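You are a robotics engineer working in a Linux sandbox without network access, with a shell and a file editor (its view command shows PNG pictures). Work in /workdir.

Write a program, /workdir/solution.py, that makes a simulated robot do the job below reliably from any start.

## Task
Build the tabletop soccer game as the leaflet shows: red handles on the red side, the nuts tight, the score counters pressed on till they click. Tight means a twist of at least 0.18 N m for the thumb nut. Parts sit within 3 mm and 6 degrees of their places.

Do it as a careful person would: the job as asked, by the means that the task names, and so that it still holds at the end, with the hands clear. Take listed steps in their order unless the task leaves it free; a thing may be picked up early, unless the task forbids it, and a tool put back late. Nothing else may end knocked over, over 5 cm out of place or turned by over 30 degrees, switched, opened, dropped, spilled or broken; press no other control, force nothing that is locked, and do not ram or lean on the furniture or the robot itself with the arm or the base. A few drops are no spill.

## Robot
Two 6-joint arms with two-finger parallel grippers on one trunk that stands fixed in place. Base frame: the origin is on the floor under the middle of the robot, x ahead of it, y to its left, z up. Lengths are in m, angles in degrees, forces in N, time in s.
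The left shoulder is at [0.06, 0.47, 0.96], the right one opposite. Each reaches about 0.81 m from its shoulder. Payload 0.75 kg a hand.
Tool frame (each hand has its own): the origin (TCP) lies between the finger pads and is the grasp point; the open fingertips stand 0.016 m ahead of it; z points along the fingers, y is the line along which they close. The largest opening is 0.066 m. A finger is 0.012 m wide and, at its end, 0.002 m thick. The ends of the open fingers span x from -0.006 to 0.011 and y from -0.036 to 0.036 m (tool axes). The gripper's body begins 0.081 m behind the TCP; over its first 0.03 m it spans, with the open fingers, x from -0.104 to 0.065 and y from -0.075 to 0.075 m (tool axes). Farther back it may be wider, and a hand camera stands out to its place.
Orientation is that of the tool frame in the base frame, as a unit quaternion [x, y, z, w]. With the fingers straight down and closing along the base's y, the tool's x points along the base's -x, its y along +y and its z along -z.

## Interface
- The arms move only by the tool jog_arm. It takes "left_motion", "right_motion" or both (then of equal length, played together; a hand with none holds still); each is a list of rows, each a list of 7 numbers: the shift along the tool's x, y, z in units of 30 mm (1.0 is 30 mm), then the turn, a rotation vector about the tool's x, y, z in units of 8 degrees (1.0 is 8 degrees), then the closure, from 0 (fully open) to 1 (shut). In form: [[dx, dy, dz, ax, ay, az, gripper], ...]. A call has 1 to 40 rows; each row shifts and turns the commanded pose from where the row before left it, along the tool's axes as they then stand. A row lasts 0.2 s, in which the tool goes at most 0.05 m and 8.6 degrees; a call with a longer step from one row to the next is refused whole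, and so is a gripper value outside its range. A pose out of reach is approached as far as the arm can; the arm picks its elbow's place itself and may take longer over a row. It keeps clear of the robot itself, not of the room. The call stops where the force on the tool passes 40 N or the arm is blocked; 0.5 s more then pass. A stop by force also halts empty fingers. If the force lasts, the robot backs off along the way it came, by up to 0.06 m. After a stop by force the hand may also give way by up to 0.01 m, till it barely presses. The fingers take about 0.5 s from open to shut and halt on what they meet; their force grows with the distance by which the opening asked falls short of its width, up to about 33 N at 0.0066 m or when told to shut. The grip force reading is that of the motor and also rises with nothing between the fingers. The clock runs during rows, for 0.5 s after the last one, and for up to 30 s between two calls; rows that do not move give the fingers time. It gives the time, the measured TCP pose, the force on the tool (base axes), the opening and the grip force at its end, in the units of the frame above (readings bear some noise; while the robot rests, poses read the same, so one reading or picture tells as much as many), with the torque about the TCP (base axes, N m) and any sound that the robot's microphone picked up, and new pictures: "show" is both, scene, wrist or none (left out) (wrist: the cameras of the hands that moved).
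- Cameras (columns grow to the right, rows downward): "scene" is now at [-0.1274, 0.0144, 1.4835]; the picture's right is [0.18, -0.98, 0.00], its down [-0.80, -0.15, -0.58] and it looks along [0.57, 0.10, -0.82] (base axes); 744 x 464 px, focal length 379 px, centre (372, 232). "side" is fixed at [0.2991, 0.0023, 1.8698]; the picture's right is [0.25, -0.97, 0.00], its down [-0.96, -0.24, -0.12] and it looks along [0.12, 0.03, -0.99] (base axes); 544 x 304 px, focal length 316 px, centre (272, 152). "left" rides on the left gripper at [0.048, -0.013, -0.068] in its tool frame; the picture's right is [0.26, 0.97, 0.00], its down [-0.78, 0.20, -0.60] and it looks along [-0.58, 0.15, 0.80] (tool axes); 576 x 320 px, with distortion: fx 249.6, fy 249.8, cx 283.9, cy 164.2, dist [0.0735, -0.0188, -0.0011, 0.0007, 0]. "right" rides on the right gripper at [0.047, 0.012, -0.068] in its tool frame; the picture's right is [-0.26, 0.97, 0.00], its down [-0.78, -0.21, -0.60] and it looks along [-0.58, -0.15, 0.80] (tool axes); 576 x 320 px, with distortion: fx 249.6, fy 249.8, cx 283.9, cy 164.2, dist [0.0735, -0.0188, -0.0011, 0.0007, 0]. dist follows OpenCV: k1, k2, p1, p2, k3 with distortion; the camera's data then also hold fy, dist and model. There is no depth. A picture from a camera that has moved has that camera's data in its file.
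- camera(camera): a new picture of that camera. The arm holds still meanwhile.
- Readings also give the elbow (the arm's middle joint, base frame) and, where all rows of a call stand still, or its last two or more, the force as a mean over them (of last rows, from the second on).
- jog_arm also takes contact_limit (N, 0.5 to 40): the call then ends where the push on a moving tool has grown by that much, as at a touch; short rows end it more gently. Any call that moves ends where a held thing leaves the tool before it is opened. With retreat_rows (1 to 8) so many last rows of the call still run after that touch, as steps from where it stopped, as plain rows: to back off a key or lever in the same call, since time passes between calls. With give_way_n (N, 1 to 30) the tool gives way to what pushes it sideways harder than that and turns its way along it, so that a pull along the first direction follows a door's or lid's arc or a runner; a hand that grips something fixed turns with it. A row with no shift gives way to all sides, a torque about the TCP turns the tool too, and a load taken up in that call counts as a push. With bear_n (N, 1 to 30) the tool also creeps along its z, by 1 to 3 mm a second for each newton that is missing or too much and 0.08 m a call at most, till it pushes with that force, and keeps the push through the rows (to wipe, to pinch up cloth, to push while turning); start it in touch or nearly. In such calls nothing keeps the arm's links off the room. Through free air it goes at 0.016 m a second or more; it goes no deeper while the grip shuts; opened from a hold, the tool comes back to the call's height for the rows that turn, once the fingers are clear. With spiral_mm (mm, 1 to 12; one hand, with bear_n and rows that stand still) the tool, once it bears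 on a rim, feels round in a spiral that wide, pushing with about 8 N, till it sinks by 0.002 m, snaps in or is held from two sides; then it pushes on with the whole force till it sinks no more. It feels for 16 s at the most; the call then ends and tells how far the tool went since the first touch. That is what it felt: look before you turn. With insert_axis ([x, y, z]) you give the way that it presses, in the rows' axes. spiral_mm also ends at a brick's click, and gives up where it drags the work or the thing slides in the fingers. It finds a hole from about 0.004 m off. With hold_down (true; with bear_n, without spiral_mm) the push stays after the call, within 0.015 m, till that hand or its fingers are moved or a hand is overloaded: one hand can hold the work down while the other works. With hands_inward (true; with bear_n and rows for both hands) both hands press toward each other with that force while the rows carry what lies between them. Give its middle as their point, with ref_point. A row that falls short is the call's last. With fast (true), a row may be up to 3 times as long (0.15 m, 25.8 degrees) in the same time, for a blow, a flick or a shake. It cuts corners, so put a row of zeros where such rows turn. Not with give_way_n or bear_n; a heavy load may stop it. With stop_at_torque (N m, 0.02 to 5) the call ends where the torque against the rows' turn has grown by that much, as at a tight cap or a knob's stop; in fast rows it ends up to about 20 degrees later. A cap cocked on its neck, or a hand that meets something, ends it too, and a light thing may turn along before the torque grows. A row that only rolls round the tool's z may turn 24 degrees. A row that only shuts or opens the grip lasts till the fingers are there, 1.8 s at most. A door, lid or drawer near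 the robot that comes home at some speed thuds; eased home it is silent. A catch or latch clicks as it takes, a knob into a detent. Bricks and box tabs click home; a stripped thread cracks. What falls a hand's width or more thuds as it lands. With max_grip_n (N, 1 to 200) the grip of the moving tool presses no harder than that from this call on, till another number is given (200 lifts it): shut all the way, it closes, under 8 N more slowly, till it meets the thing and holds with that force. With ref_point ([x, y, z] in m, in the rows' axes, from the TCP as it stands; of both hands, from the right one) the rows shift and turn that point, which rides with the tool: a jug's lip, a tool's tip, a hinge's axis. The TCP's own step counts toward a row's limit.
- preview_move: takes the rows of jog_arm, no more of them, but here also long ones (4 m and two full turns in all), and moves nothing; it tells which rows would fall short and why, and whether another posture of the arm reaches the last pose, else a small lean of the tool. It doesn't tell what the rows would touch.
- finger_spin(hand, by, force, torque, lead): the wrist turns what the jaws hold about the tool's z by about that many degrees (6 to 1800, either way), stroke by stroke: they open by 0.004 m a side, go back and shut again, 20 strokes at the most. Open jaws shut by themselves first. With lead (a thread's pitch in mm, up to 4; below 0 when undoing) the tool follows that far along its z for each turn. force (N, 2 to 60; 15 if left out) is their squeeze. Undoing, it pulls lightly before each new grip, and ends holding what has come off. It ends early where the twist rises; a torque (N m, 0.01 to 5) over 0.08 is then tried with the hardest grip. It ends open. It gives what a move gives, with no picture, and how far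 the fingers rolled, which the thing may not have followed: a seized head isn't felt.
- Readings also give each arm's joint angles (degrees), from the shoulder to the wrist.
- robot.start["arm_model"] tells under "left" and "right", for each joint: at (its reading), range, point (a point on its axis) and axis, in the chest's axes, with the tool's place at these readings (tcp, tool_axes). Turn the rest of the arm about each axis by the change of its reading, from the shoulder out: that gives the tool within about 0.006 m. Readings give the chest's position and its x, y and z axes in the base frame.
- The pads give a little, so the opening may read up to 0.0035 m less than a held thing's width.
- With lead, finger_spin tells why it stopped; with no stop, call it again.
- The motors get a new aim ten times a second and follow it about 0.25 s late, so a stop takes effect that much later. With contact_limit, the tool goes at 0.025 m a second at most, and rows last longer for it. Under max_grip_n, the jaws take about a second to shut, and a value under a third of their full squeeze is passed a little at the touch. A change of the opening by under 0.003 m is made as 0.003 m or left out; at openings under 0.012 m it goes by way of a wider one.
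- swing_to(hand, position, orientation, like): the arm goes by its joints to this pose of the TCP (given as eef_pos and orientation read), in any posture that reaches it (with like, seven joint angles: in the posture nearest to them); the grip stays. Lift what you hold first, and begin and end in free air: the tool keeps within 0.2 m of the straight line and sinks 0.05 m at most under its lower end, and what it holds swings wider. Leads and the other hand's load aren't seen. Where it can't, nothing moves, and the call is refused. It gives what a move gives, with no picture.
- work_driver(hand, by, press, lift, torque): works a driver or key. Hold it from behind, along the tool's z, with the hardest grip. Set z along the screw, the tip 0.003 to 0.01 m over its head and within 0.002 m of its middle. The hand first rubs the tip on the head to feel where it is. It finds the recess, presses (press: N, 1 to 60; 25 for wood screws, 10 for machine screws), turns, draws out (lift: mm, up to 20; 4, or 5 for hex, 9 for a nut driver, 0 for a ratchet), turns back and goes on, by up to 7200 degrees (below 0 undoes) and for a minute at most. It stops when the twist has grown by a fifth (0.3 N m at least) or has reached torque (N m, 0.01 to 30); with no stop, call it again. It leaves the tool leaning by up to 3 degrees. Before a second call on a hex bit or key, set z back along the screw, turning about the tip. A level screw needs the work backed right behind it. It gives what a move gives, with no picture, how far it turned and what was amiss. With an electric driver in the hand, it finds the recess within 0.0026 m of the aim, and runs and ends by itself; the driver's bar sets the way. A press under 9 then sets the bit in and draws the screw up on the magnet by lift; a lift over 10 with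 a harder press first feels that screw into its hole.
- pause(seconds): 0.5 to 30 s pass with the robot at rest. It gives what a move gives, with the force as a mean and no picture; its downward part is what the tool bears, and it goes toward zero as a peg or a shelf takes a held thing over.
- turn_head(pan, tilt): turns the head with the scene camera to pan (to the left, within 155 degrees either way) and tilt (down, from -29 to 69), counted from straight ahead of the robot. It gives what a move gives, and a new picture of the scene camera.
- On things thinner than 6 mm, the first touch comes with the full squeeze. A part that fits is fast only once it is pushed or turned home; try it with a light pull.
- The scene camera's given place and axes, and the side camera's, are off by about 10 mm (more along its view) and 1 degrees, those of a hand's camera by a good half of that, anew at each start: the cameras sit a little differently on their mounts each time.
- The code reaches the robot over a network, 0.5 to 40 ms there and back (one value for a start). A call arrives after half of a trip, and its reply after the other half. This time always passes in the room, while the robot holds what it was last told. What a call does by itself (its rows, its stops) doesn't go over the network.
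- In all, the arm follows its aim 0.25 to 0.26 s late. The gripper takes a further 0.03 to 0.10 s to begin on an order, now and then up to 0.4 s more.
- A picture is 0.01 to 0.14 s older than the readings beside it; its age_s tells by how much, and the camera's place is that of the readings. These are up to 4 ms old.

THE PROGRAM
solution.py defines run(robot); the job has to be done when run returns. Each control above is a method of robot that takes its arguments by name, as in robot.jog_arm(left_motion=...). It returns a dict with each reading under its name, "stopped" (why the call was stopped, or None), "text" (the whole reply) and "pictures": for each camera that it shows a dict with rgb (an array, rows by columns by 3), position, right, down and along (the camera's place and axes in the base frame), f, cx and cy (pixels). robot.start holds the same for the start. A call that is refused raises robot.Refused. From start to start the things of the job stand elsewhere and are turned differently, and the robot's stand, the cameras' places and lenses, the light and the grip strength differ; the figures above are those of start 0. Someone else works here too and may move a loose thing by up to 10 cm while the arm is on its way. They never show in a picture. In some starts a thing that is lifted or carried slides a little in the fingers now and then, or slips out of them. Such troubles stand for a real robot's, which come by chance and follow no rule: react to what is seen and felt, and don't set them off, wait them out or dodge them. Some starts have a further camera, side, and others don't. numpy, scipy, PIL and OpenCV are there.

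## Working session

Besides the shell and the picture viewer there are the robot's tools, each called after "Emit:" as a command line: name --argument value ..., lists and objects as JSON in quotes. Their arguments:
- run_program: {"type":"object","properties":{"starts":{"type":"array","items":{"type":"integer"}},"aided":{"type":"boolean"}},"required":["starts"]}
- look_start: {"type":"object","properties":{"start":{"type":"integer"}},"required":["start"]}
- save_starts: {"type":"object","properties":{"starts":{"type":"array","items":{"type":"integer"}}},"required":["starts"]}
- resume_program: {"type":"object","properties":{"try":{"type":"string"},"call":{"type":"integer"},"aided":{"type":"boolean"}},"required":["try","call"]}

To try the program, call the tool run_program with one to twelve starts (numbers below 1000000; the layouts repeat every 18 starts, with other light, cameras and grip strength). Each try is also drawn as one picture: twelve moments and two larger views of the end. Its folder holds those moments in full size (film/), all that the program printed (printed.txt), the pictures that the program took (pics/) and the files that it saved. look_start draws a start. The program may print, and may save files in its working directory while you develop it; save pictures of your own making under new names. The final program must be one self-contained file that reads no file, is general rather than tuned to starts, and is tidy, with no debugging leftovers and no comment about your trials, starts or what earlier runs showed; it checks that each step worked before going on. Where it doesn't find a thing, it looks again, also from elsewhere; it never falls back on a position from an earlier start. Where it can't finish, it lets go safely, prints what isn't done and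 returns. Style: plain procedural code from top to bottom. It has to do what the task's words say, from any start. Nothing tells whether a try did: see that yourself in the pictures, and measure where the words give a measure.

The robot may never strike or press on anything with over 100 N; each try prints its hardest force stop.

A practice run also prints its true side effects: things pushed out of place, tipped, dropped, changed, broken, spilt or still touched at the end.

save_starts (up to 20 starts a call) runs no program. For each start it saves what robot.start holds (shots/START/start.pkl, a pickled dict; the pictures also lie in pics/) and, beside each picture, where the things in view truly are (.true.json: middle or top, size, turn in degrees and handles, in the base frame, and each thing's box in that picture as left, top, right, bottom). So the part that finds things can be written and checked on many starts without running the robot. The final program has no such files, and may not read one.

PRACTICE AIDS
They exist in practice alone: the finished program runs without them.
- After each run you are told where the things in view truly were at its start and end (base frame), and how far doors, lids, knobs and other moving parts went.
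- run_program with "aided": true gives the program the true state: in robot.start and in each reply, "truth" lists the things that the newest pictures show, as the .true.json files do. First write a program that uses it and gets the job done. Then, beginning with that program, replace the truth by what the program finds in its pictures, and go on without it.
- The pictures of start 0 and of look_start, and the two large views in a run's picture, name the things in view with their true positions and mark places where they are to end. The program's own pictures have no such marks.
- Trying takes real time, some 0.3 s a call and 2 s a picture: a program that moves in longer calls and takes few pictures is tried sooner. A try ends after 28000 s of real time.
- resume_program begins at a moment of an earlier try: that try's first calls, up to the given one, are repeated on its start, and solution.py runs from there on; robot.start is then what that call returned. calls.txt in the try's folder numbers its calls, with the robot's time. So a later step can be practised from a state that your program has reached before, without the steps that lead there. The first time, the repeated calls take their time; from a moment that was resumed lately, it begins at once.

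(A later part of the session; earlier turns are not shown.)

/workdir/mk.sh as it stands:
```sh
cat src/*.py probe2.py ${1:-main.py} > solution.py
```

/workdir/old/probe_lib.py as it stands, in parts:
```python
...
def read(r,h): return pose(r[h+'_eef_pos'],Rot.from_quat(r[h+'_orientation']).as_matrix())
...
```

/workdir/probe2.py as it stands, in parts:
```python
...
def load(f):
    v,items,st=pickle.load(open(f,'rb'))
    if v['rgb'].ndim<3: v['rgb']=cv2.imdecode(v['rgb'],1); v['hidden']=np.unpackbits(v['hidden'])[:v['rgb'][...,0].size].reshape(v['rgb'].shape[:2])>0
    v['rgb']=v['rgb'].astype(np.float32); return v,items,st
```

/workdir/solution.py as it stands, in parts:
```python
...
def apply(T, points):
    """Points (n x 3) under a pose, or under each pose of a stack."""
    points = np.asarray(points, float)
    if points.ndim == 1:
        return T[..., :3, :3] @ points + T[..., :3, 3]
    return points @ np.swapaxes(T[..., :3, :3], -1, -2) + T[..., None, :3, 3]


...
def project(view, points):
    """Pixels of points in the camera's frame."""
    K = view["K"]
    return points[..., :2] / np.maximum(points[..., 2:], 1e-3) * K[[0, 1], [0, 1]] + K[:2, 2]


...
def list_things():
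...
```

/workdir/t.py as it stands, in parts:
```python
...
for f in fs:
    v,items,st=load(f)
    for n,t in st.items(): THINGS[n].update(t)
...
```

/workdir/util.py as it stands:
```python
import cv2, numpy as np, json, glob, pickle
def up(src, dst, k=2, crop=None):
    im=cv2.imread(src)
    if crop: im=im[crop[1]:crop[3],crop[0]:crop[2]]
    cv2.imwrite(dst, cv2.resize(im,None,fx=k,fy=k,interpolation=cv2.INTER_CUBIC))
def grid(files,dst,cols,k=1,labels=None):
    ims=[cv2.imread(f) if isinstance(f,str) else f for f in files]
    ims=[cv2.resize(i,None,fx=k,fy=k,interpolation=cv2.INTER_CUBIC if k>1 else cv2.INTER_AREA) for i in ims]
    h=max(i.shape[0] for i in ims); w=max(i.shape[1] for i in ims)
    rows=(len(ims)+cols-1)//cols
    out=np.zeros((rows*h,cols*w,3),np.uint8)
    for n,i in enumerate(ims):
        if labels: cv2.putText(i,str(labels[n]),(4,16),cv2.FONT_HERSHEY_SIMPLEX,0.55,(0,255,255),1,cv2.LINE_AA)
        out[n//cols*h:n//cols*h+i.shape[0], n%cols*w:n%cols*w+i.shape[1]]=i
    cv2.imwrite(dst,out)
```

```bash
cd /workdir; cat src/h_*.py src/i_*.py
```

```text
# ---------------------------------------------------------------- ways to hold the parts, and where they belong

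X, Y, Z = np.eye(3)
HOP_COST = 2.5
KEY_POINTS = dict(goal=[(6, 35, 58), (6, -35, 58), (35, 0, 60)], rod=[(0, 81, 0), (0, -81, 0), (0, 0, -3)], rail=[(125, 0, 6), (-125, 0, 6)],
                  nut=[(0, 0, 4), (0, 0, 15)], counter=[(0, 17, 5), (0, -17, 5), (0, 0, 20)])


def fan(centre, closing, approach, leans, width, depth, extra=0.0, fitting=np.inf, rolls=(0, 180)):
    """Grasps that close through `centre`, leaning about that line, with the tips `depth` mm past it.
    Each is the tool's pose, the width, a cost, and a further cost for fitting the part with it."""
    frame = pose(np.array(centre) * MM, np.c_[np.cross(closing, approach), closing, approach])
    tools = frame @ turn("y", np.array(leans))[:, None] @ turn("z", np.array(rolls)) @ shift(-2.5 * MM, 0, (depth - 16) * MM)
    return [(G, width * MM, extra, fitting) for G in tools.reshape(-1, 4, 4)]


def grasps_of(thing):
    kind, some, every = thing["kind"], range(-50, 51, 10), range(0, 360, 10)
    if kind == "goal":
        grasps = fan((19, 0, 60), X, -Z, some, 38, 9, fitting=0)
        for s in (1, -1):
            grasps += fan((19, s * 33, 45), X, -s * Y, some, 38, 7, 0.5) + fan((19, s * 33, 12), X, Z, some, 38, 5, 1)
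            grasps += fan((6, s * 35.5, 25), Y, X, some, 9, 6, 1)
    elif kind == "rod":
        middle = 0 if "striker" in thing["name"] else -29
        grasps = [g for R in turn("y", np.arange(-105, 106, 15))[:, :3, :3] for lean in range(-30, 31, 10)
                  for g in fan((0, middle - lean / 5, 0), R @ X, R @ -Z, [lean], 8, 4, fitting=0)]
    elif kind == "rail":
        grasps = [g for x in (0, 25, 50, 75) for g in fan((x, 0, 6), Y, -Z, some, 20, 3, (x / 100) ** 2)]
        grasps += fan((0, 3, 6), Z, -Y, some, 12, 3) + fan((125, 0, 6), Y, -Z, (15, 20, 25, 30), 20, 3.5, fitting=0, rolls=[180])
    elif kind == "nut":
        grasps = fan((0, 0, 9.5), Y, -Z, every, 27, 5) + fan((0, 0, 9.5), Y, -Z, every, 27, 1.5, 0.7)
        grasps += [g for lean in range(-20, 21, 5) for g in fan((0, 0, 9.5), Y, -Z, [lean], 27, 5, fitting=(lean / 15) ** 2)]
    else:
        grasps = fan((0, 0, 12), Y, -Z, every, 60, 3.5, 0.7) + fan((0, 0, 7), X, -Z, some, 16, 4, fitting=0)
    return [np.array(column) for column in zip(*grasps)]


def symmetries_of(thing):
    """The poses that leave the part looking the same."""
    turns = turn("z", np.arange(0, 360, dict(nut=15, rail=180, counter=180).get(thing["kind"], 360)))
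    return np.vstack([turns, turns @ shift(z=12 * MM) @ turn("x", 180)]) if thing["kind"] == "rail" else turns


def seats_of(thing):
    """Where the leaflet puts such a part, in the box's frame."""
    kind, red = thing["kind"], thing["name"].startswith("red")
    if kind == "rail":
        return [shift(0, y, 68 * MM) for y in STUDS[:2, 1]]
    if kind == "nut":
        return [shift(x, y, 80 * MM) for x, y, _ in STUDS]
    if kind == "rod":
        return [turn("z", 0 if red else 180) @ shift((32 if "striker" in thing["name"] else -95) * MM, 0, 56 * MM)]
    goal = turn("z", 180 if red else 0) @ shift(125 * MM, 0, 10 * MM)
    return [goal if kind == "goal" else goal @ shift(19 * MM, 0, 64 * MM)]


def free_seats(thing):
    taken = [other["seat"] for other in THINGS.values() if other["fitted"] and other["kind"] == thing["kind"]]
    return [seat for seat in seats_of(thing) if not any(np.allclose(seat, other) for other in taken)]


def seating(thing):
    """The free seat that the part is nearest to, and how far (mm) the part is from it: across, and above."""
    points, options = np.array(KEY_POINTS[thing["kind"]]) * MM, []
    for seat in free_seats(thing):
        for miss in (apply(thing["T"], points) - apply(THINGS["box"]["T"] @ seat @ symmetries_of(thing), points)) / MM:
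            options.append((length(miss).max(), seat, length(miss[:, :2]).max(), miss[np.abs(miss[:, 2]).argmax(), 2]))
    return min(options, key=lambda option: option[0])[1:]


# ---------------------------------------------------------------- choosing a hand, a grasp and a place to set down

def awkwardness(hand, tools, width, maps):
    """For each tool pose the arm's strain, the hand's lean and the nearness of things; infinite where it can't be had."""
    steep, cant = -tools[:, 2, 2], np.abs(tools[:, 2, 1])
    cost = np.full(len(tools), np.inf)
    k = (steep > 0.4) & (cant < 0.75)
    cost[k] = strain(hand, tools[k]) + 2 * (1 - steep[k]) + (cant[k] / 0.45) ** 2 + letdown_cost(tools[k])
    k = np.isfinite(cost)
    cost[k] += np.interp(gap(maps[2], tools[k], BODY_POINTS), [-0.005, 0.003, 0.015], [100, 2, 0])
    k = cost < 20
    fingers = fingers_at(min(width + 0.008, OPEN))
    cost[k] += np.interp(gap(maps[0], tools[k], fingers), [-0.012, -0.003, 0.001], [12, 4, 0])
    cost[k] += ramp(gap(maps[1], tools[k], fingers), 0, -0.003)
    return np.where(cost < 20, cost, np.inf)


def grasp_costs(hand, thing, poses, maps):
    """For each pose of the part and each grasp: the cost, and the part's equivalent pose at which it is least."""
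    grasps, widths, _, _ = grasps_of(thing)
    variants = poses[:, None] @ symmetries_of(thing)
    cost = np.zeros(variants.shape[:2] + widths.shape)
    for width in np.unique(widths):
        for first in range(0, len(poses), 10):
            tools = variants[first:first + 10, :, None] @ grasps[widths == width]
            cost[first:first + 10, :, widths == width] = awkwardness(hand, tools.reshape(-1, 4, 4), width, maps).reshape(tools.shape[:3])
    return cost.min(1), cost.argmin(1), variants


def rest_places(thing, maps):
    """Level spots with room for the part: the poses to let go at, the poses it then comes to rest in, and their costs."""
    kind, box, level = thing["kind"], THINGS["box"]["T"], np.eye(4)
    turns = dict(goal=[level, turn("x", 86), turn("x", -86)], rod=[turn("y", 90), turn("y", -90)], rail=[level],
                 nut=[level, turn("y", 90)], counter=[level, turn("y", 90)])[kind]
    spots = apply(box, np.mgrid[-20:21, -20:21, :1].reshape(3, -1).T * 0.027) * [1, 1, 0]
    spots = spots[(np.abs(spots[:, 0] - STATE["front"] - 0.19) < 0.16) & (np.abs(spots[:, 1] - box[1, 3]) < 0.4)]
    lowest = -widened(-heights_of(others(thing)), 2)
    yaws = turn("z", yaw_of(box) + np.arange(0, 30 if kind == "nut" else 360, 30))
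    places = []
    for rank, rest in enumerate(resting(thing["model"], turns)):
        rest = shift(*-apply(rest, thing["middle"])[:2]) @ rest
        size = np.abs(apply(rest, thing["corners"])).max(0) * [1, 1, 0]
        footprint = np.mgrid[-1:1:(size[0] // 0.006 + 2) * 1j, -1:1:(size[1] // 0.006 + 2) * 1j, :1].reshape(3, -1).T * size
        frames = (pose(spots)[:, None] @ yaws).reshape(-1, 4, 4)
        top = -gap(maps[1], frames, footprint)
        good = top - lowest[cells_of(apply(frames, 0.4 * footprint))].min(1) < 2 * MM
        good &= apply(frames, footprint)[..., 0].min(1) > STATE["front"] + 0.01
        good &= (top < TABLE + 11 * MM) | ((np.abs(top - TABLE - 80 * MM) < MM) & (kind in ("nut", "counter")) & (rank == 0))
        frames, top = frames[good], top[good]
        cost = 0.5 * (top - lowest[cells_of(apply(frames, footprint))].min(1) > 3 * MM) + 0.5 * (rank > 0)
        appeal = np.abs(frames[:, 1, 3]) + frames[:, 0, 3] - 2 * top + np.random.default_rng(0).exponential(0.15, len(top))
        for k in np.argsort(appeal)[:(25 if kind == "nut" else 90) // (1 + (rank > 0))]:
            T = raised(frames[k], top[k]) @ rest
            places.append((T, T, cost[k]))
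            if kind == "rail":
                places.append((raised(T, 9 * MM) @ turn("x", 45), T, cost[k] + 1))
    return places


def plan_hop(thing):
    """The first hop on the easiest way to a free seat: its cost to the end, hand, grasp, and the part's pose before and after."""
    maps, seats, (grasps, widths, extra, fitting) = obstacles(thing), free_seats(thing), grasps_of(thing)
    places = [(THINGS["box"]["T"] @ seat, None, 0.0) for seat in seats]
    for with_rests in (False, True):
        if with_rests:
            places += rest_places(thing, maps)
        ends = np.array([end[0] for end in places])
        setting = {hand: grasp_costs(hand, thing, ends, maps) for hand in HANDS}
        for hand in HANDS:
            setting[hand][0][:len(seats)] += fitting
        first = {hand: grasp_costs(hand, thing, thing["T"][None], maps) for hand in HANDS}
        after = [next((j for j, other in enumerate(places) if other[0] is end[1]), 0) for end in places]
        to_go = np.where(np.arange(len(places)) < len(seats), 0, np.inf)
        for _ in range(4):
            onward = {hand: setting[hand][0] + to_go[:, None] + extra for hand in HANDS}
            again = np.min([(setting[hand][0] + onward[hand].min(0)).min(1) for hand in HANDS], 0)[after]
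            to_go[len(seats):] = (again + HOP_COST + [end[2] for end in places])[len(seats):]
        total = {hand: first[hand][0][0] + onward[hand] for hand in HANDS}
        hand = min(HANDS, key=lambda hand: total[hand].min())
        k, g = np.unravel_index(total[hand].argmin(), total[hand].shape)
        if total[hand][k, g] < HOP_COST + 0.5:
            break
    (_, spin_before, before), (_, spin_after, later) = first[hand], setting[hand]
    return dict(cost=total[hand][k, g], hand=hand, grasp=grasps[g], width=widths[g], before=before[0, spin_before[0, g]],
                after=later[k, spin_after[k, g]], last=k < len(seats))


# ---------------------------------------------------------------- picking up and setting down

PADS = np.array([2.5, 0, 12]) * MM


def headroom(tool, width, least):
    """The tool's pose raised till the fingers are clear of everything."""
    clearance = gap(obstacles()[1], tool[None], fingers_at(width))[0]
    return raised(tool, max(least, 0.008 - clearance))


def finger_room(thing, tool, width):
    """The opening at which the fingers pass the part and its neighbours best."""
    heights = obstacles(thing)[1]
    openings = np.minimum(width + np.array([0.02, 0.016, 0.012, 0.008]), OPEN)
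    return max(openings, key=lambda opened: min(round(gap(heights, tool[None], fingers_at(opened))[0], 3), 0))


def pick(thing, hop):
    """Looks once more from close above the part, takes hold of it and lifts it."""
    hand, grasp, width = hop["hand"], hop["grasp"], hop["width"]
    park(other_hand(hand))
    set_opening(hand, OPEN)
    travel(hand, headroom(hop["before"] @ grasp, OPEN, 0.025))
    view = wrist_view(hand)
    T, score = measure(view, thing, hop["before"], doubt(thing, hop["before"], 2), blockers(others(thing)))
    print("  hover", round(score, 2), nudge_between(hop["before"], T).round(1))  # DEV
    keep(view, "hover " + thing["name"], [(thing, T)])  # DEV
    if score < least_score(thing) - 0.1:
        raise RuntimeError("it isn't where it was")
    thing["T"], tool = T, T @ grasp
    opened = finger_room(thing, tool, width)
    set_opening(hand, opened)
    settle(hand, headroom(tool, opened, 0.012), 1)
    glide(hand, tool, 4 * MM, free=False)
    print("  down", nudge_between(tool, tool_pose(hand)).round(1), STATE["reply"][hand + "_ft_force"])  # DEV
    if (tool_pose(hand) - tool)[2, 3] > 4.5 * MM:
        raise RuntimeError("the fingers don't get down beside it")
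    ARMS[hand]["grip"] = inverse(tool_pose(hand)) @ T
    ARMS[hand]["grip"][1, 3] = inverse(grasp)[1, 3]
    set_opening(hand, 0)
    print("  shut", opening(hand), STATE["reply"][hand + "_ft_force"])  # DEV
    if abs(opening(hand) - width + 0.001) > 0.003:
        raise RuntimeError("the fingers haven't closed on it")
    ARMS[hand]["holds"], thing["T"] = thing, None
    glide(hand, raised(tool_pose(hand), 0.025), 6 * MM)


def look_in_hand(hand, view):
    """Measures how the part sits between the fingers."""
    arm, thing = ARMS[hand], ARMS[hand]["holds"]
    expected = view["tool"] @ arm["grip"]
    spread = np.kron(np.eye(2), view["tool"][:3, :3])
    spread[:3, 3:] = np.cross(view["tool"][:3, :3].T, expected[:3, 3] - apply(view["tool"], PADS)).T * DEG / MM
    T, score = measure(view, thing, expected, spread * [2, 0.5, 2, 1, 3, 0.8], ())
    print("  in hand", round(score, 2), nudge_between(arm["grip"], inverse(view["tool"]) @ T).round(1), end="")  # DEV
    keep(view, "hand " + thing["name"], [(thing, T)])  # DEV
    if score < least_score(thing) - 0.2 or opening(hand) < 0.003:
        return False
    arm["grip"] = inverse(view["tool"]) @ T
    return True


def tool_for(hand, T):
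    """The tool's pose that puts the held part at T."""
    return T @ inverse(ARMS[hand]["grip"])


def let_go(hand, T):
    """Opens the fingers a little, so that the part stays at T, and draws them up."""
    arm, thing = ARMS[hand], ARMS[hand]["holds"]
    relax(hand)
    opened = finger_room(thing, tool_pose(hand), opening(hand))
    arm["holds"], thing["T"] = None, T
    set_opening(hand, opened)
    glide(hand, headroom(tool_pose(hand), opened, 0.02), 6 * MM)


def set_down(hand, T):
    """Sets the part down at a resting place."""
    travel(hand, tool_for(hand, raised(T, 0.015)))
    look_in_hand(hand, wrist_view(hand))
    settle(hand, tool_for(hand, raised(T, 5 * MM)), 1)
    left = feel(hand, tool_for(hand, T)[2, 3] - 4 * MM, give=2, step=1.5)
    print("  set down", round(left, 1))  # DEV
    let_go(hand, T)


def put_aside(hand):
    """Sets the held part down wherever that is easiest."""
    thing, maps = ARMS[hand]["holds"], obstacles()
    poses = (np.array([end[1] for end in rest_places(thing, maps)])[:, None] @ symmetries_of(thing)).reshape(-1, 4, 4)
    cost = awkwardness(hand, tool_for(hand, poses), opening(hand), maps) + 3 * length(poses[:, :3, 3] - tool_pose(hand)[:3, 3])
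    if np.isfinite(cost.min()):
        return set_down(hand, poses[cost.argmin()])
    feel(hand, TABLE, give=3, step=3)
    let_go(hand, held_pose(hand))


def free_hand(hand):
    """After a mishap: sets down what the hand still holds, or notes where it may have fallen, and draws the hand clear."""
    arm, thing = ARMS[hand], ARMS[hand]["holds"]
    regain_aim(hand)
    if thing is not None:
        thing["checked"] = False
        set_opening(hand, 0)
        if opening(hand) > 0.003:
            return put_aside(hand)
        T = held_pose(hand)
        arm["holds"], thing["T"] = None, raised(T, -gap(heights_of(others()), T[None], thing["corners"])[0])
    relax(hand)
    set_opening(hand, opening(hand) + 0.01)
    glide(hand, headroom(tool_pose(hand), OPEN, 0), 6 * MM)
```

```bash
cd /workdir; cat src/j_*.py src/k_*.py probe2.py; cat vv.py dev.py
```

```text
# ---------------------------------------------------------------- fitting parts

ENTRY = dict(goal=58 * MM, rod=16 * MM, rail=21 * MM, nut=9 * MM, counter=7 * MM)  # height over the seat at the first touch
RAIL_HOLES = np.array([[125, 0, 0], [-125, 0, 0]]) * MM
TIGHT = 0.27  # N m beyond the wrist's own friction: half as much again as is asked for


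def past_part(hand, view):
    """The view with a blank where the held part is."""
    arm, mask = ARMS[hand], np.zeros(view["hidden"].shape, np.uint8)
    for corners in arm["holds"]["model"]["corners"]:
        shade(view, mask, apply(inverse(arm["mount"]) @ arm["grip"], corners), 1)
    return dict(view, hidden=view["hidden"] | (cv2.dilate(mask, np.ones((7, 7))) > 0), layers={0: view["layers"][0]})


def sight_box(view, mm):
    """Measures the box, which may be `mm` off, in a picture from close above it."""
    box = THINGS["box"]
    T, score = measure(view, box, box["T"], np.diag([mm, mm, 0.5 * mm, 0.15 * mm, 0.15 * mm, 0.3 * mm]), blockers(others(box)))
    print("  box", round(score, 2), nudge_between(box["T"], T).round(1))  # DEV
    keep(view, "box", [(box, T)])  # DEV
    if score < least_score(box) - 0.15:
        box["checked"] = False
        raise RuntimeError("the box isn't where it was")
    place(box, T)
    return T


def sight(hand, seat, mm):
    """Measures the held part and the box in one picture. Gives the pose of the seat."""
    thing, view = ARMS[hand]["holds"], wrist_view(hand)
    if not look_in_hand(hand, view):
        raise RuntimeError("it has slipped in the fingers")
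    view = past_part(hand, view)
    T = sight_box(view, mm)
    if thing["kind"] == "counter":
        goal = THINGS[thing["name"].replace("counter", "goal")]
        G, score = measure(view, goal, goal["T"], np.diag([1, 1, 0.5, 0.2, 0.2, 0.5]) * mm / 2, blockers(fixtures(goal)))
        print("  goal", round(score, 2), nudge_between(goal["T"], G).round(1))  # DEV
        goal.update(T=G, seat=inverse(T) @ G)
        T = G @ inverse(seats_of(goal)[0])
    return T @ seat


def line_up(hand, seat):
    """Holds the part over its seat and measures both. Gives the pose of the seat."""
    entry = ENTRY[ARMS[hand]["holds"]["kind"]]
    travel(hand, tool_for(hand, raised(THINGS["box"]["T"] @ seat, entry + 0.045)))
    glide(hand, tool_for(hand, raised(sight(hand, seat, 3), entry + 0.02)))
    return sight(hand, seat, 1.5)


def enter(hand, seat, depth, play, lead=np.zeros(3)):
    """Lowers the part's point `lead` by `depth` mm into its seat, where it has so many mm of play in x and y.
    Where it stands up on the rim, it is tried again beside the spots that failed. Gives the pose of the seat."""
    T, entry = line_up(hand, seat), ENTRY[ARMS[hand]["holds"]["kind"]]
    spots = np.mgrid[-4:4.1:0.25, -4:4.1:0.25, :1].reshape(3, -1).T
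    hope, stray = np.exp(-length(spots) / 0.6), np.zeros(3)
    for _ in range(20):
        spot = spots[cv2.GaussianBlur(hope.reshape(33, 33), (0, 0), 2.5).argmax()]
        rim = tool_for(hand, raised(T @ pose((spot - stray) * MM), entry))
        settle(hand, raised(rim, 3 * MM), 0.8)
        feel(hand, rim[2, 3] - (depth + 2.5) * MM, first=4)
        wanted = inverse(T) @ held_pose(hand)
        T = sight(hand, seat, 1)
        landed = (apply(inverse(T) @ held_pose(hand), lead) - lead) / MM
        print("  try", spot[:2], "landed", landed.round(1), "under rim %.1f" % (entry / MM - landed[2]), nudge_between(T, held_pose(hand))[3:].round(1))  # DEV
        if landed[2] < entry / MM - depth:
            return T
        hope *= 1 - 0.85 * np.exp(-0.5 * np.square((spots - landed)[:, :2] / play).sum(1))
        stray[:2] += 0.3 * ((apply(wanted, lead) - lead) / MM - spot)[:2]
        relax(hand)
        glide(hand, raised(tool_pose(hand), 3 * MM))
    raise RuntimeError("it doesn't go in")


def push_home(hand, T, give=3.5):
    """Lowers a part that has entered its seat as far as it goes, and lets go of it."""
    left = feel(hand, tool_for(hand, T)[2, 3] - 5 * MM, give, step=give - 0.5)
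    print("  home", round(left - 5, 1), nudge_between(T, held_pose(hand)).round(1))  # DEV
    let_go(hand, T)


def fit_goal(hand, seat):
    push_home(hand, enter(hand, seat, 4.5, (0.45, 0.9)))


def fit_rod(hand, seat):
    push_home(hand, enter(hand, seat, 7, (2, 9)), 2)


def fit_rail(hand, seat):
    """The hole between the fingers goes over its stud first. Then the far end is lowered, at one angle after another."""
    def tipped(lift, aside=0.0):
        return pose(RAIL_HOLES[0]) @ turn("z", aside / 250 / DEG) @ turn("y", lift / 250 / DEG) @ pose(-RAIL_HOLES[0])

    T = enter(hand, seat @ tipped(12), 4.5, (0.8, 0.8), RAIL_HOLES[0]) @ inverse(tipped(12))
    for aside in (0, 1.2, -1.2, 0, 2.4, -2.4, 1.2, -1.2, 0, 3.6, -3.6, 2.4, -2.4, 4.8, -4.8):
        drift = (apply(held_pose(hand), RAIL_HOLES[0]) - apply(T, RAIL_HOLES[0])) * [0.5, 0.5, 0]
        for lift in (11, -1):
            glide(hand, tool_for(hand, pose(drift) @ raised(T, ENTRY["rail"] - 7 * MM) @ tipped(lift, aside)), free=False)
        T = sight(hand, seat, 1)
        heights = apply(inverse(T) @ held_pose(hand), RAIL_HOLES)[:, 2]
        print("  far end", aside, apply(inverse(T) @ held_pose(hand), RAIL_HOLES).ravel() / MM)  # DEV
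        if heights.max() < ENTRY["rail"] - 3.5 * MM:
            return push_home(hand, T)
    raise RuntimeError("the far end doesn't go over its stud")


def fit_nut(hand, seat):
    """Stands the nut on its stud."""
    enter(hand, seat, 1.5, (0.6, 0.6))
    let_go(hand, held_pose(hand))


def nut_hold(T):
    """The hand, and its pose round the nut at T with the wrist half-way, that leans least to reach it."""
    leans, options = np.arange(0, 31.0), []
    for hand in HANDS:
        outward = T[:3, 3] - shoulder(hand)
        middles = T[:3, 3] + UP * (9.5 + np.maximum(17 * np.sin(leans * DEG) - 1.5, 0))[:, None] * MM
        tools = pose(middles) @ pointing(np.arctan2(outward[1], outward[0]) / DEG, leans) @ shift(z=-11 * MM)
        cost = strain(hand, tools) + (leans / 12) ** 2 + length(outward)
        options.append((cost.min(), hand, tools[cost.argmin()]))
    return min(options, key=lambda option: option[0])[1:]


def twist(hand):
    return STATE["reply"][hand + "_wrist_torque"][2]


def tighten(hand):
    """Twists the nut with the hardest grip, a little at a time. True if it is tight, False if it still runs freely."""
    roll(hand, 3, 5)
    idle, twists = twist(hand), []
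    set_opening(hand, 0)
    while len(twists) < 20 and max(twists, default=0) < TIGHT and (len(twists) < 4 or twists[-1] > 0.08):
        roll(hand, 2, 5)
        twists.append(twist(hand) - idle)
    print("  tighten", idle, np.round(twists, 2), opening(hand))  # DEV
    relax(hand)
    set_opening(hand, 0.036)
    return sorted(twists)[-1] > TIGHT or sorted(twists)[-4] > 0.8 * TIGHT


def screw_down(nut):
    """Runs the nut down its stud with light strokes of the wrist, and tightens it once it is seated."""
    hand, tool = nut_hold(nut["T"])
    park(other_hand(hand))
    travel(hand, raised(tool, 0.03))
    set_opening(hand, 0.036)
    heights = []
    while len(heights) < 16 and not nut["fast"]:
        view = wrist_view(hand)
        sight_box(view, 2)
        T, score = measure(view, nut, nut["T"], np.diag([2, 2, 1, 1, 1, 0.01]), (), (1, 2))
        keep(view, "spin", [(nut, T)])  # DEV
        if score < least_score(nut) - 0.25:
            raise RuntimeError("it isn't on its stud")
        nut["T"] = T
        _, across, above = seating(nut)
        heights.append(above)
        print("  nut", round(score, 2), "across %.1f above %.1f" % (across, above), "lean", tiltof(tool), "tool", (tool_pose(hand) - nut_hold(T)[1])[:3, 3] / MM)  # DEV
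        stalled = len(heights) > 3 and heights[-4] - above < 0.7
        if across > 4 or (stalled and above > 4.5):
            raise RuntimeError("it doesn't take the thread")
        settle(hand, nut_hold(T)[1], 0.7)
        if above < 0.8 or stalled:
            nut["fast"] = tighten(hand)
        if not nut["fast"]:
            roll(hand, -150 - read_joints(hand)[5])
            set_opening(hand, 0, 5)
            follow({hand: [joints_for(hand, raised(tool_pose(hand), -1.5 * MM))]}, rest=False, free=False)
            roll(hand, 150 - read_joints(hand)[5])
            print("    stroke", STATE["reply"][hand + "_grasp_force"], opening(hand), STATE["reply"][hand + "_ft_force"], twist(hand), (tool_pose(hand) - nut_hold(T)[1])[:3, 3] / MM)  # DEV
            relax(hand)
            set_opening(hand, 0.036)
            roll(hand, -read_joints(hand)[5])
    glide(hand, raised(tool_pose(hand), 0.03), 6 * MM)


def press(hand, counter, step):
    """Pushes down on the counter, harder and harder, until it is heard to click."""
    start = tool_pose(hand)
    ARMS[hand]["planned"] = read_joints(hand)
    try:
        for down in np.arange(step, 40, step):
            if "snap" not in STATE["heard"] and STATE["reply"][hand + "_ft_force"][2] < 36:
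                follow({hand: [joints_for(hand, raised(start, -down * MM))]}, rest=False, free=False)
                print("    press", down, STATE["reply"][hand + "_ft_force"], ((tool_pose(hand) - start)[:3, 3] / MM).round(1))  # DEV
    except RuntimeError:
        regain_aim(hand)
    counter["fast"] = "snap" in STATE["heard"]


def fit_counter(hand, seat):
    STATE["heard"] = ""
    T = enter(hand, seat, 2, (0.6, 0.6))
    press(hand, ARMS[hand]["holds"], 2)
    let_go(hand, T)


def press_on(counter):
    """Presses a counter that stands on its pegs home from above, with the fingertips astride its beads."""
    tools = np.array([G for G, *_ in fan((0, 0, 26.5), X, -Z, range(-20, 21, 5), 0, 0)])
    hand = min(HANDS, key=lambda hand: length(middle_of(counter) - shoulder(hand)))
    tool = counter["T"] @ tools[awkwardness(hand, counter["T"] @ tools, 0, obstacles(counter)).argmin()]
    park(other_hand(hand))
    travel(hand, raised(tool, 0.02))
    set_opening(hand, 0.006)
    settle(hand, raised(tool, 4 * MM))
    STATE["heard"] = ""
    press(hand, counter, 4)
    relax(hand)
    glide(hand, raised(tool_pose(hand), 0.025), 6 * MM)


FITTERS = dict(goal=fit_goal, rod=fit_rod, rail=fit_rail, nut=fit_nut, counter=fit_counter)


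# ---------------------------------------------------------------- the job

STEPS = [("red goal", "blue goal"), ("red keeper rod", "blue keeper rod"), ("red striker rod", "blue striker rod"),
         ("rail 1", "rail 2"), ("nut 1", "nut 2", "nut 3", "nut 4"), ("red counter", "blue counter")]


def persist(title, step, *arguments, times=14):
    """Repeats a step until it says that it is done, freeing the hands after each mishap. False if it never does."""
    STATE["letdowns"], mishap = [], False
    for _ in range(times):
        try:
            for hand in HANDS if mishap else ():
                free_hand(hand)
            mishap = False
            if step(*arguments):
                return True
        except RuntimeError as trouble:
            print("%s: %s" % (title, trouble))
            STATE["letdowns"] += [arm.pop("bound for") for arm in ARMS.values() if "bound for" in arm]
            mishap = True
    return False


def get_bearings():
    """Finds the table and the box, calibrates the hands on it, and sees roughly where everything else is."""
    for hand in HANDS:
        park(hand)
    call("turn_head", pan=5, tilt=50)
    view = scene_view()
    find_table(view)
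    survey(view, [THINGS["box"]])
    if THINGS["box"]["T"] is None or not calibrate():
        return False
    view = scene_view()
    correct_head_camera(view)
    find_table(view)
    survey(view, list(THINGS.values())[1:])
    return True


def take_stock():
    """Takes a close look at every part, so that the box is not dragged into one."""
    parts = [THINGS[name] for names in STEPS for name in names]
    for part in parts:
        if part["T"] is not None and not part["checked"]:
            look_for(part)
    for part in parts:
        if not part["checked"]:
            locate(part)
    return True


def advance(part):
    """Looks at the part and takes it one stage further. True once it is seen in its place, and is fast if it has to be."""
    box = THINGS["box"]
    if not box["checked"] and not locate(box):
        raise RuntimeError("the box isn't to be seen")
    if not locate(part):
        raise RuntimeError("it isn't to be seen")
    seat, across, above = seating(part)
    print("seating %s: across %.1f above %.1f" % (part["name"], across, above))  # DEV
    if part["fast"] and max(across, above) < 3 or part["kind"] not in ("nut", "counter") and np.hypot(across, above) < 2.4:
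        part.update(fitted=True, seat=seat, T=box["T"] @ seat)
        return True
    part["fast"] = False
    if part["kind"] == "nut" and across < 3.5 and above < 7.8 and (above < 4.5 or part.pop("just placed", False)):
        screw_down(part)
    elif part["kind"] == "counter" and across < 3 and above < 5 and part.pop("just placed", False):
        press_on(part)
    else:
        place(box, levelled(box["T"]))
        hop = plan_hop(part)
        print("plan", part["name"], hop["hand"], round(hop["cost"], 1), tiltof(hop["before"] @ hop["grasp"]), tiltof(hop["after"] @ hop["grasp"]), show(hop["after"]), hop["last"])  # DEV
        if not np.isfinite(hop["cost"]):
            raise RuntimeError("no grasp reaches it")
        pick(part, hop)
        if hop["last"]:
            FITTERS[part["kind"]](hop["hand"], inverse(box["T"]) @ hop["after"])
            part["just placed"] = True
        else:
            set_down(hop["hand"], hop["after"])
    return False


def assemble():
    """Fits the parts in the leaflet's order; within a step, the one that is easiest to take comes first."""
    for names in STEPS:
        while parts := [THINGS[name] for name in names if not THINGS[name]["fitted"]]:
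            part = parts[0] if len(parts) == 1 else min(parts, key=lambda part: np.inf if part["T"] is None else plan_hop(part)["cost"])
            if not persist(part["name"], advance, part):
                return
            checkpoint(part["name"].replace(" ", "_"))  # DEV


def clear_hands():
    for hand in HANDS:
        free_hand(hand)
        park(hand)
    return True


def run(robot):
    robot = Spy(robot)  # DEV
    wake(robot)
    list_things()
    if persist("bearings", get_bearings, times=4):
        checkpoint("cal")  # DEV
        persist("parts", take_stock, times=3)
        checkpoint("stock")  # DEV
        persist("box", bring_box, times=6)
        checkpoint("box")  # DEV
        assemble()
    persist("hands", clear_hands, times=4)
    undone = [name for names in STEPS for name in names if not THINGS[name]["fitted"]]
    print("Not fitted: " + ", ".join(undone) if undone else "The game is built.")


# ======== development harness
import pickle,os,time,glob,traceback
np.set_printoptions(precision=2,suppress=True,linewidth=200)
class Spy:
    def __init__(s,robot): s.r=robot; s.start=robot.start; s.Refused=robot.Refused; s.n=0; s.truth={}
    def __getattr__(s,name):
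        def f(**k):
            r=getattr(s.r,name)(**k); s.n+=1
            e=extra(r)
            if name not in('jog_arm','camera','swing_to','turn_head') or r.get('stopped') or any(w in ' '.join(e).lower() for w in ('sound','heard','click','thud','spiral','left the','short')) or 'bear_n' in k:
                print('   [%d %s]'%(s.n,name),r.get('stopped'),e)
            return r
        return f
def extra(r): return [l for l in r['text'].split('\n') if l and not l.startswith(('left','right','chest','head','clock','It is shown'))]
def strip(): return {n:{k:t[k] for k in t if k in('T','fitted','seat','checked','fast','misses','just placed')} for n,t in THINGS.items()}
def checkpoint(tag):
    n=STATE['robot'].n
    pickle.dump(({h:dict(a,holds=a['holds'] and a['holds']['name']) for h,a in ARMS.items()},{k:v for k,v in STATE.items() if k not in('robot','reply')},strip(),n),open('ck_%s.pkl'%tag,'wb'))
    print('== checkpoint',tag,'call',n,'clock',STATE['reply'].get('clock'),'cpu %.0f'%time.process_time())
def restore(robot,path):
    a,s,t,n=pickle.load(open(path,'rb')); list_things(); STATE.clear(); STATE.update(heard='',letdowns=[]); STATE.update(s,robot=robot,reply=robot.start); robot.n=n
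    for k in t: THINGS[k].update(t[k])
    for h in a: ARMS[h]=dict(a[h],holds=a[h]['holds'] and THINGS[a[h]['holds']])
KEEP=[0]
def keep(view,tag,items=()):
    KEEP[0]+=1; print(' v%d'%KEEP[0],end='' if tag.startswith('hand') else '\n')
    pickle.dump((dict(view,layers={},hidden=np.packbits(view['hidden']),rgb=cv2.imencode('.jpg',view['rgb'].astype(np.uint8),[1,97])[1]),[(t['name'],T) for t,T in items],strip()),open('view_%03d_%s.pkl'%(KEEP[0],tag.replace(' ','_')),'wb'))
def show(T): return '(%.1f %.1f %.1f yaw %.1f tilt %.1f)'%(*T[:3,3]*1000,yaw_of(T),np.degrees(np.arccos(np.clip(T[2,2],-1,1))))
def tiltof(T): return round(np.degrees(np.arccos(min(1,-T[2,2]))))
def load(f):
    v,items,st=pickle.load(open(f,'rb'))
    if v['rgb'].ndim<3: v['rgb']=cv2.imdecode(v['rgb'],1); v['hidden']=np.unpackbits(v['hidden'])[:v['rgb'][...,0].size].reshape(v['rgb'].shape[:2])>0
    v['rgb']=v['rgb'].astype(np.float32); return v,items,st
from dev import *
list_things()
fs=[f for a in sys.argv[2:] for f in sorted(glob.glob('runs/%s*/view_%s*.pkl'%(sys.argv[1],a if not a.isdigit() else '%03d'%int(a))))]
ims=[]
for f in fs:
    v,items,st=pickle.load(open(f,'rb')); v['rgb']=v['rgb'].astype(np.float32)
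    its=[(THINGS[n]['model'],T) for n,T in items]
    im=draw(v,its,2,gamma=.75,blockers=its+[(THINGS[n]['model'],t['T']) for n,t in st.items() if t['fitted'] and n not in dict(items)]); im=fitto(im,int(os.environ.get('W',640)),1000)
    cv2.putText(im,os.path.basename(f)[5:-4],(5,18),0,.6,(0,255,0),2); ims.append(im)
grid(ims,'v/v.png',min(len(ims),int(os.environ.get('C',2))))
import glob,pickle,sys,time,os
from util import up,grid
for _f in sorted(glob.glob('/workdir/src/*.py')): exec(compile(open(_f).read(),_f,'exec'))
np.set_printoptions(precision=2,suppress=True,linewidth=200)
if 'TABLE' not in globals(): TABLE=.74
def loadrun(run):
    L=pickle.load(open(glob.glob(f'/workdir/runs/{run:03d}_*/log.pkl')[0],'rb'))
    return L,lambda i:view_of(L[i][4]['pictures'][L[i][1]])
def draw(v,items,k=3,flip=True,crop=None,gamma=1,blockers=()):
    im=cv2.resize((255*(v['rgb'][:,:,::-1]/255)**gamma).astype(np.uint8),None,fx=k,fy=k,interpolation=cv2.INTER_CUBIC)
    eye=inverse(v['T']); allp=[]
    for m,T in items:
        p,n,_,_=outline(v,m,eye@T,[(a,eye@b) for a,b in blockers],4000)
        uv=project(v,apply(eye@T,p)); allp.append(uv)
        for p in (uv+.5)*k-.5: cv2.circle(im,tuple(int(x*16) for x in p),10,(255,0,255),-1,cv2.LINE_AA,4)
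    if crop=='auto':
        uv=np.vstack(allp); a=np.maximum(uv.min(0)-15,0).astype(int); b=(uv.max(0)+15).astype(int)
        im=im[int(a[1]*k):int(b[1]*k),int(a[0]*k):int(b[0]*k)]; crop=None
    if flip: im=im[::-1,::-1].copy()
    if crop: im=im[int(crop[1]*k):int(crop[3]*k),int(crop[0]*k):int(crop[2]*k)].copy()
    return im.copy()
def fitto(im,w,h):
    s=min(w/im.shape[1],h/im.shape[0]); return cv2.resize(im,None,fx=s,fy=s,interpolation=cv2.INTER_AREA if s<1 else cv2.INTER_CUBIC)
def readpose(r,h): return pose(r[h+'_eef_pos'],Rotation.from_quat(r[h+'_orientation']).as_matrix())
def jointsof(r,h): return np.array(r[h+'_joint angles'])[[0,1,3,4,5,6]]*([1]*6 if h=='right' else [-1,1,1,-1,1,-1])
def wedge(w,s,back=-55):
    k=(16-back)/36
    return np.array([[-5,0,16],[5,0,16],[-5,1.53,16],[5,1.53,16]]+[[x,y,back] for x in (-5-12.4*k,5+7.5*k) for y in (3.45*k,1.53+15.77*k)])*[1,s,1]+[0,s*w*500,0]
def hidefingers(v,G,w,grow=5):
    m=np.zeros(v['hidden'].shape,np.uint8)
    for s in (1,-1):
        cv2.fillConvexPoly(m,cv2.convexHull(project(v,apply(inverse(G),wedge(w,s)*MM)).round().astype(np.int32)),1)
    v['hidden']=v['hidden']|(cv2.dilate(m,np.ones((grow,grow)))>0)
def world(i):
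    s,t=pickle.load(open('/workdir/cache/w%d.pkl'%i,'rb')); list_things(); STATE.clear(); STATE.update(s)
    for n in t: THINGS[n]['T']=t[n]
    a=pickle.load(open('/workdir/runs/012_start0/ck_cal.pkl','rb'))[0]
    for h in HANDS: ARMS[h]=a[h]
def topview(k=1):
    H=heights_of(others()); im=cv2.applyColorMap((ramp(H,TABLE,TABLE+.09)**.6*255).astype(np.uint8),cv2.COLORMAP_VIRIDIS)
    im[cells_of(np.array([STATE['front'],0]))[0]]=255
    return im
def topfinish(im): return im[40:330,130:770][::-1,::-1].copy()
def toppoly(im,pts,c): i,j=cells_of(pts); cv2.polylines(im,[np.c_[j,i].astype(np.int32)],True,c,1)
```

```bash
cd /workdir; echo > m_0.py; sh mk.sh m_0.py; python -m pyflakes solution.py 2>&1 | head -20; python -c "import ast;ast.parse(open('solution.py').read())"
python - <<'E'
import re
s=open('dev.py').read()
s=s.replace("np.set_printoptions(precision=2,suppress=True,linewidth=200)\n","exec(open('/workdir/probe2.py').read())\n",1)
s=s.replace("        uv=project(v,apply(eye@T,p)); allp.append(uv)","        if not len(p): continue\n        uv=project(v,apply(eye@T,p)); allp.append(uv)")
open('dev.py','w').write(s)
s=open('vv.py').read()
s=s.replace("v,items,st=pickle.load(open(f,'rb')); v['rgb']=v['rgb'].astype(np.float32)","v,items,st=load(f)")
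s=s.replace("if t['fitted'] and n not in dict(items)","if t['fitted'] and t['T'] is not None and n not in dict(items)")
open('vv.py','w').write(s)
E
python -c "from dev import *; list_things(); print('ok')"; df -h /workdir | tail -1; du -sh runs
```

```text
python3.13: No module named pyflakes
ok
/dev/vda        252G  2.2G   79G   3% /
644M	runs
```

Emit:
run_program --starts '[14]'

```text
start 14: the program ran to its end; ended at 4134 s after 2178 calls; force stops 5, the hardest at 65 N; side effects: mg rail0 is still touched; mg nut2 is still touched; picture: runs/034_start14/film.png
truly, at the start (base frame, m): soccer game box middle [0.445, 0.08, 0.784], turned -90.0 degrees; red keeper rod middle [0.413, 0.375, 0.787], turned -99.0 degrees; blue striker rod middle [0.43, 0.48, 0.787], turned -99.0 degrees; red striker rod middle [0.404, 0.32, 0.787], turned -99.0 degrees; blue keeper rod middle [0.421, 0.426, 0.787], turned -99.0 degrees; red goal middle [0.533, -0.221, 0.783], turned -18.0 degrees; top rail middle [0.435, -0.298, 0.762], turned 0.0 degrees; blue goal middle [0.429, -0.226, 0.783], turned 99.0 degrees; top rail middle [0.435, -0.352, 0.762], turned 0.0 degrees; red score counter middle [0.351, -0.126, 0.756], turned 101.0 degrees; thumb nut middle [0.57, -0.147, 0.755], turned -90.0 degrees; thumb nut middle [0.51, -0.147, 0.755], turned -90.0 degrees; blue score counter middle [0.291, -0.231, 0.756], turned -7.0 degrees; thumb nut middle [0.61, -0.303, 0.749], turned -121.0 degrees; thumb nut middle [0.335, -0.195, 0.755], turned -98.0 degrees; soccer parts board middle [0.435, -0.25, 0.748], turned -90.0 degrees
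truly, at the end (base frame, m): soccer game box middle [0.34, 0.007, 0.785], turned -100.0 degrees; red keeper rod middle [0.352, 0.1, 0.785], turned -100.0 degrees; blue striker rod middle [0.37, 0.033, 0.785], turned 80.0 degrees; red striker rod middle [0.33, -0.026, 0.785], turned -100.0 degrees; blue keeper rod middle [0.337, -0.087, 0.785], turned 80.0 degrees; red goal middle [0.365, 0.15, 0.786], turned -100.0 degrees; top rail middle [0.419, -0.006, 0.814], turned 80.0 degrees; blue goal middle [0.314, -0.135, 0.786], turned 80.0 degrees; top rail middle [0.261, 0.022, 0.814], turned 80.0 degrees; red score counter middle [0.426, -0.26, 0.762], turned 73.0 degrees; thumb nut middle [0.283, 0.145, 0.828], turned -106.0 degrees; thumb nut middle [0.398, -0.13, 0.827], turned -53.0 degrees; blue score counter middle [0.283, -0.341, 0.756], turned 20.0 degrees; thumb nut middle [0.442, 0.116, 0.831], turned -69.0 degrees; thumb nut middle [0.238, -0.101, 0.827], turned -2.0 degrees; rod rack middle [0.42, 0.4, 0.772], turned -99.0 degrees
os: [0.2949, -0.4957, 1.0514]', 'right_ft_force: [0.7, 0.3, 0.1]', 'right_grasp_force: 0.1', 'stops so far: 3, the hardest at 63 N', 'stopped in row 5 (left hand): the force on the tool passed its limit at 63 N (the readings are from after the stop); the commanded pose is now the measured one']
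hands: the arm was stopped: stopped in row 5 (left hand): the force on the tool passed its limit at 63 N (the readings are from after the stop); the commanded pose is now the measured one
   [2175 jog_arm] stopped in row 9 (left hand): the force on the tool passed its limit at 65 N (the readings are from after the stop); the commanded pose is now the measured one ['stops so far: 4, the hardest at 65 N', 'stopped in row 9 (left hand): the force on the tool passed its limit at 65 N (the readings are from after the stop); the commanded pose is now the measured one']
['left_eef_pos: [0.4367, 0.1028, 0.8176]', 'left_ft_force: [-2.7, 2.0, 6.3]', 'left_grasp_force: 27.0', 'right_eef_pos: [0.2949, -0.4957, 1.0514]', 'right_ft_force: [-0.3, -1.3, 0.0]', 'right_grasp_force: 0.0', 'stops so far: 4, the hardest at 65 N', 'stopped in row 9 (left hand): the force on the tool passed its limit at 65 N (the readings are from after the stop); the commanded pose is now the measured one']
hands: the arm was stopped: stopped in row 9 (left hand): the force on the tool passed its limit at 65 N (the readings are from after the stop); the commanded pose is now the measured one
   [2178 jog_arm] stopped in row 13 (left hand): the force on the tool passed its limit at 44 N (the readings are from after the stop); the commanded pose is now the measured one ['stops so far: 5, the hardest at 65 N', 'stopped in row 13 (left hand): the force on the tool passed its limit at 44 N (the readings are from after the stop); the commanded pose is now the measured one']
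['left_eef_pos: [0.4363, 0.103, 0.8171]', 'left_ft_force: [0.6, -1.0, -3.8]', 'left_grasp_force: 26.9', 'right_eef_pos: [0.2949, -0.4957, 1.0514]', 'right_ft_force: [0.2, -0.7, 0.3]', 'right_grasp_force: 0.0', 'stops so far: 5, the hardest at 65 N', 'stopped in row 13 (left hand): the force on the tool passed its limit at 44 N (the readings are from after the stop); the commanded pose is now the measured one']
hands: the arm was stopped: stopped in row 13 (left hand): the force on the tool passed its limit at 44 N (the readings are from after the stop); the commanded pose is now the measured one
Not fitted: nut 3, red counter, blue counter
```

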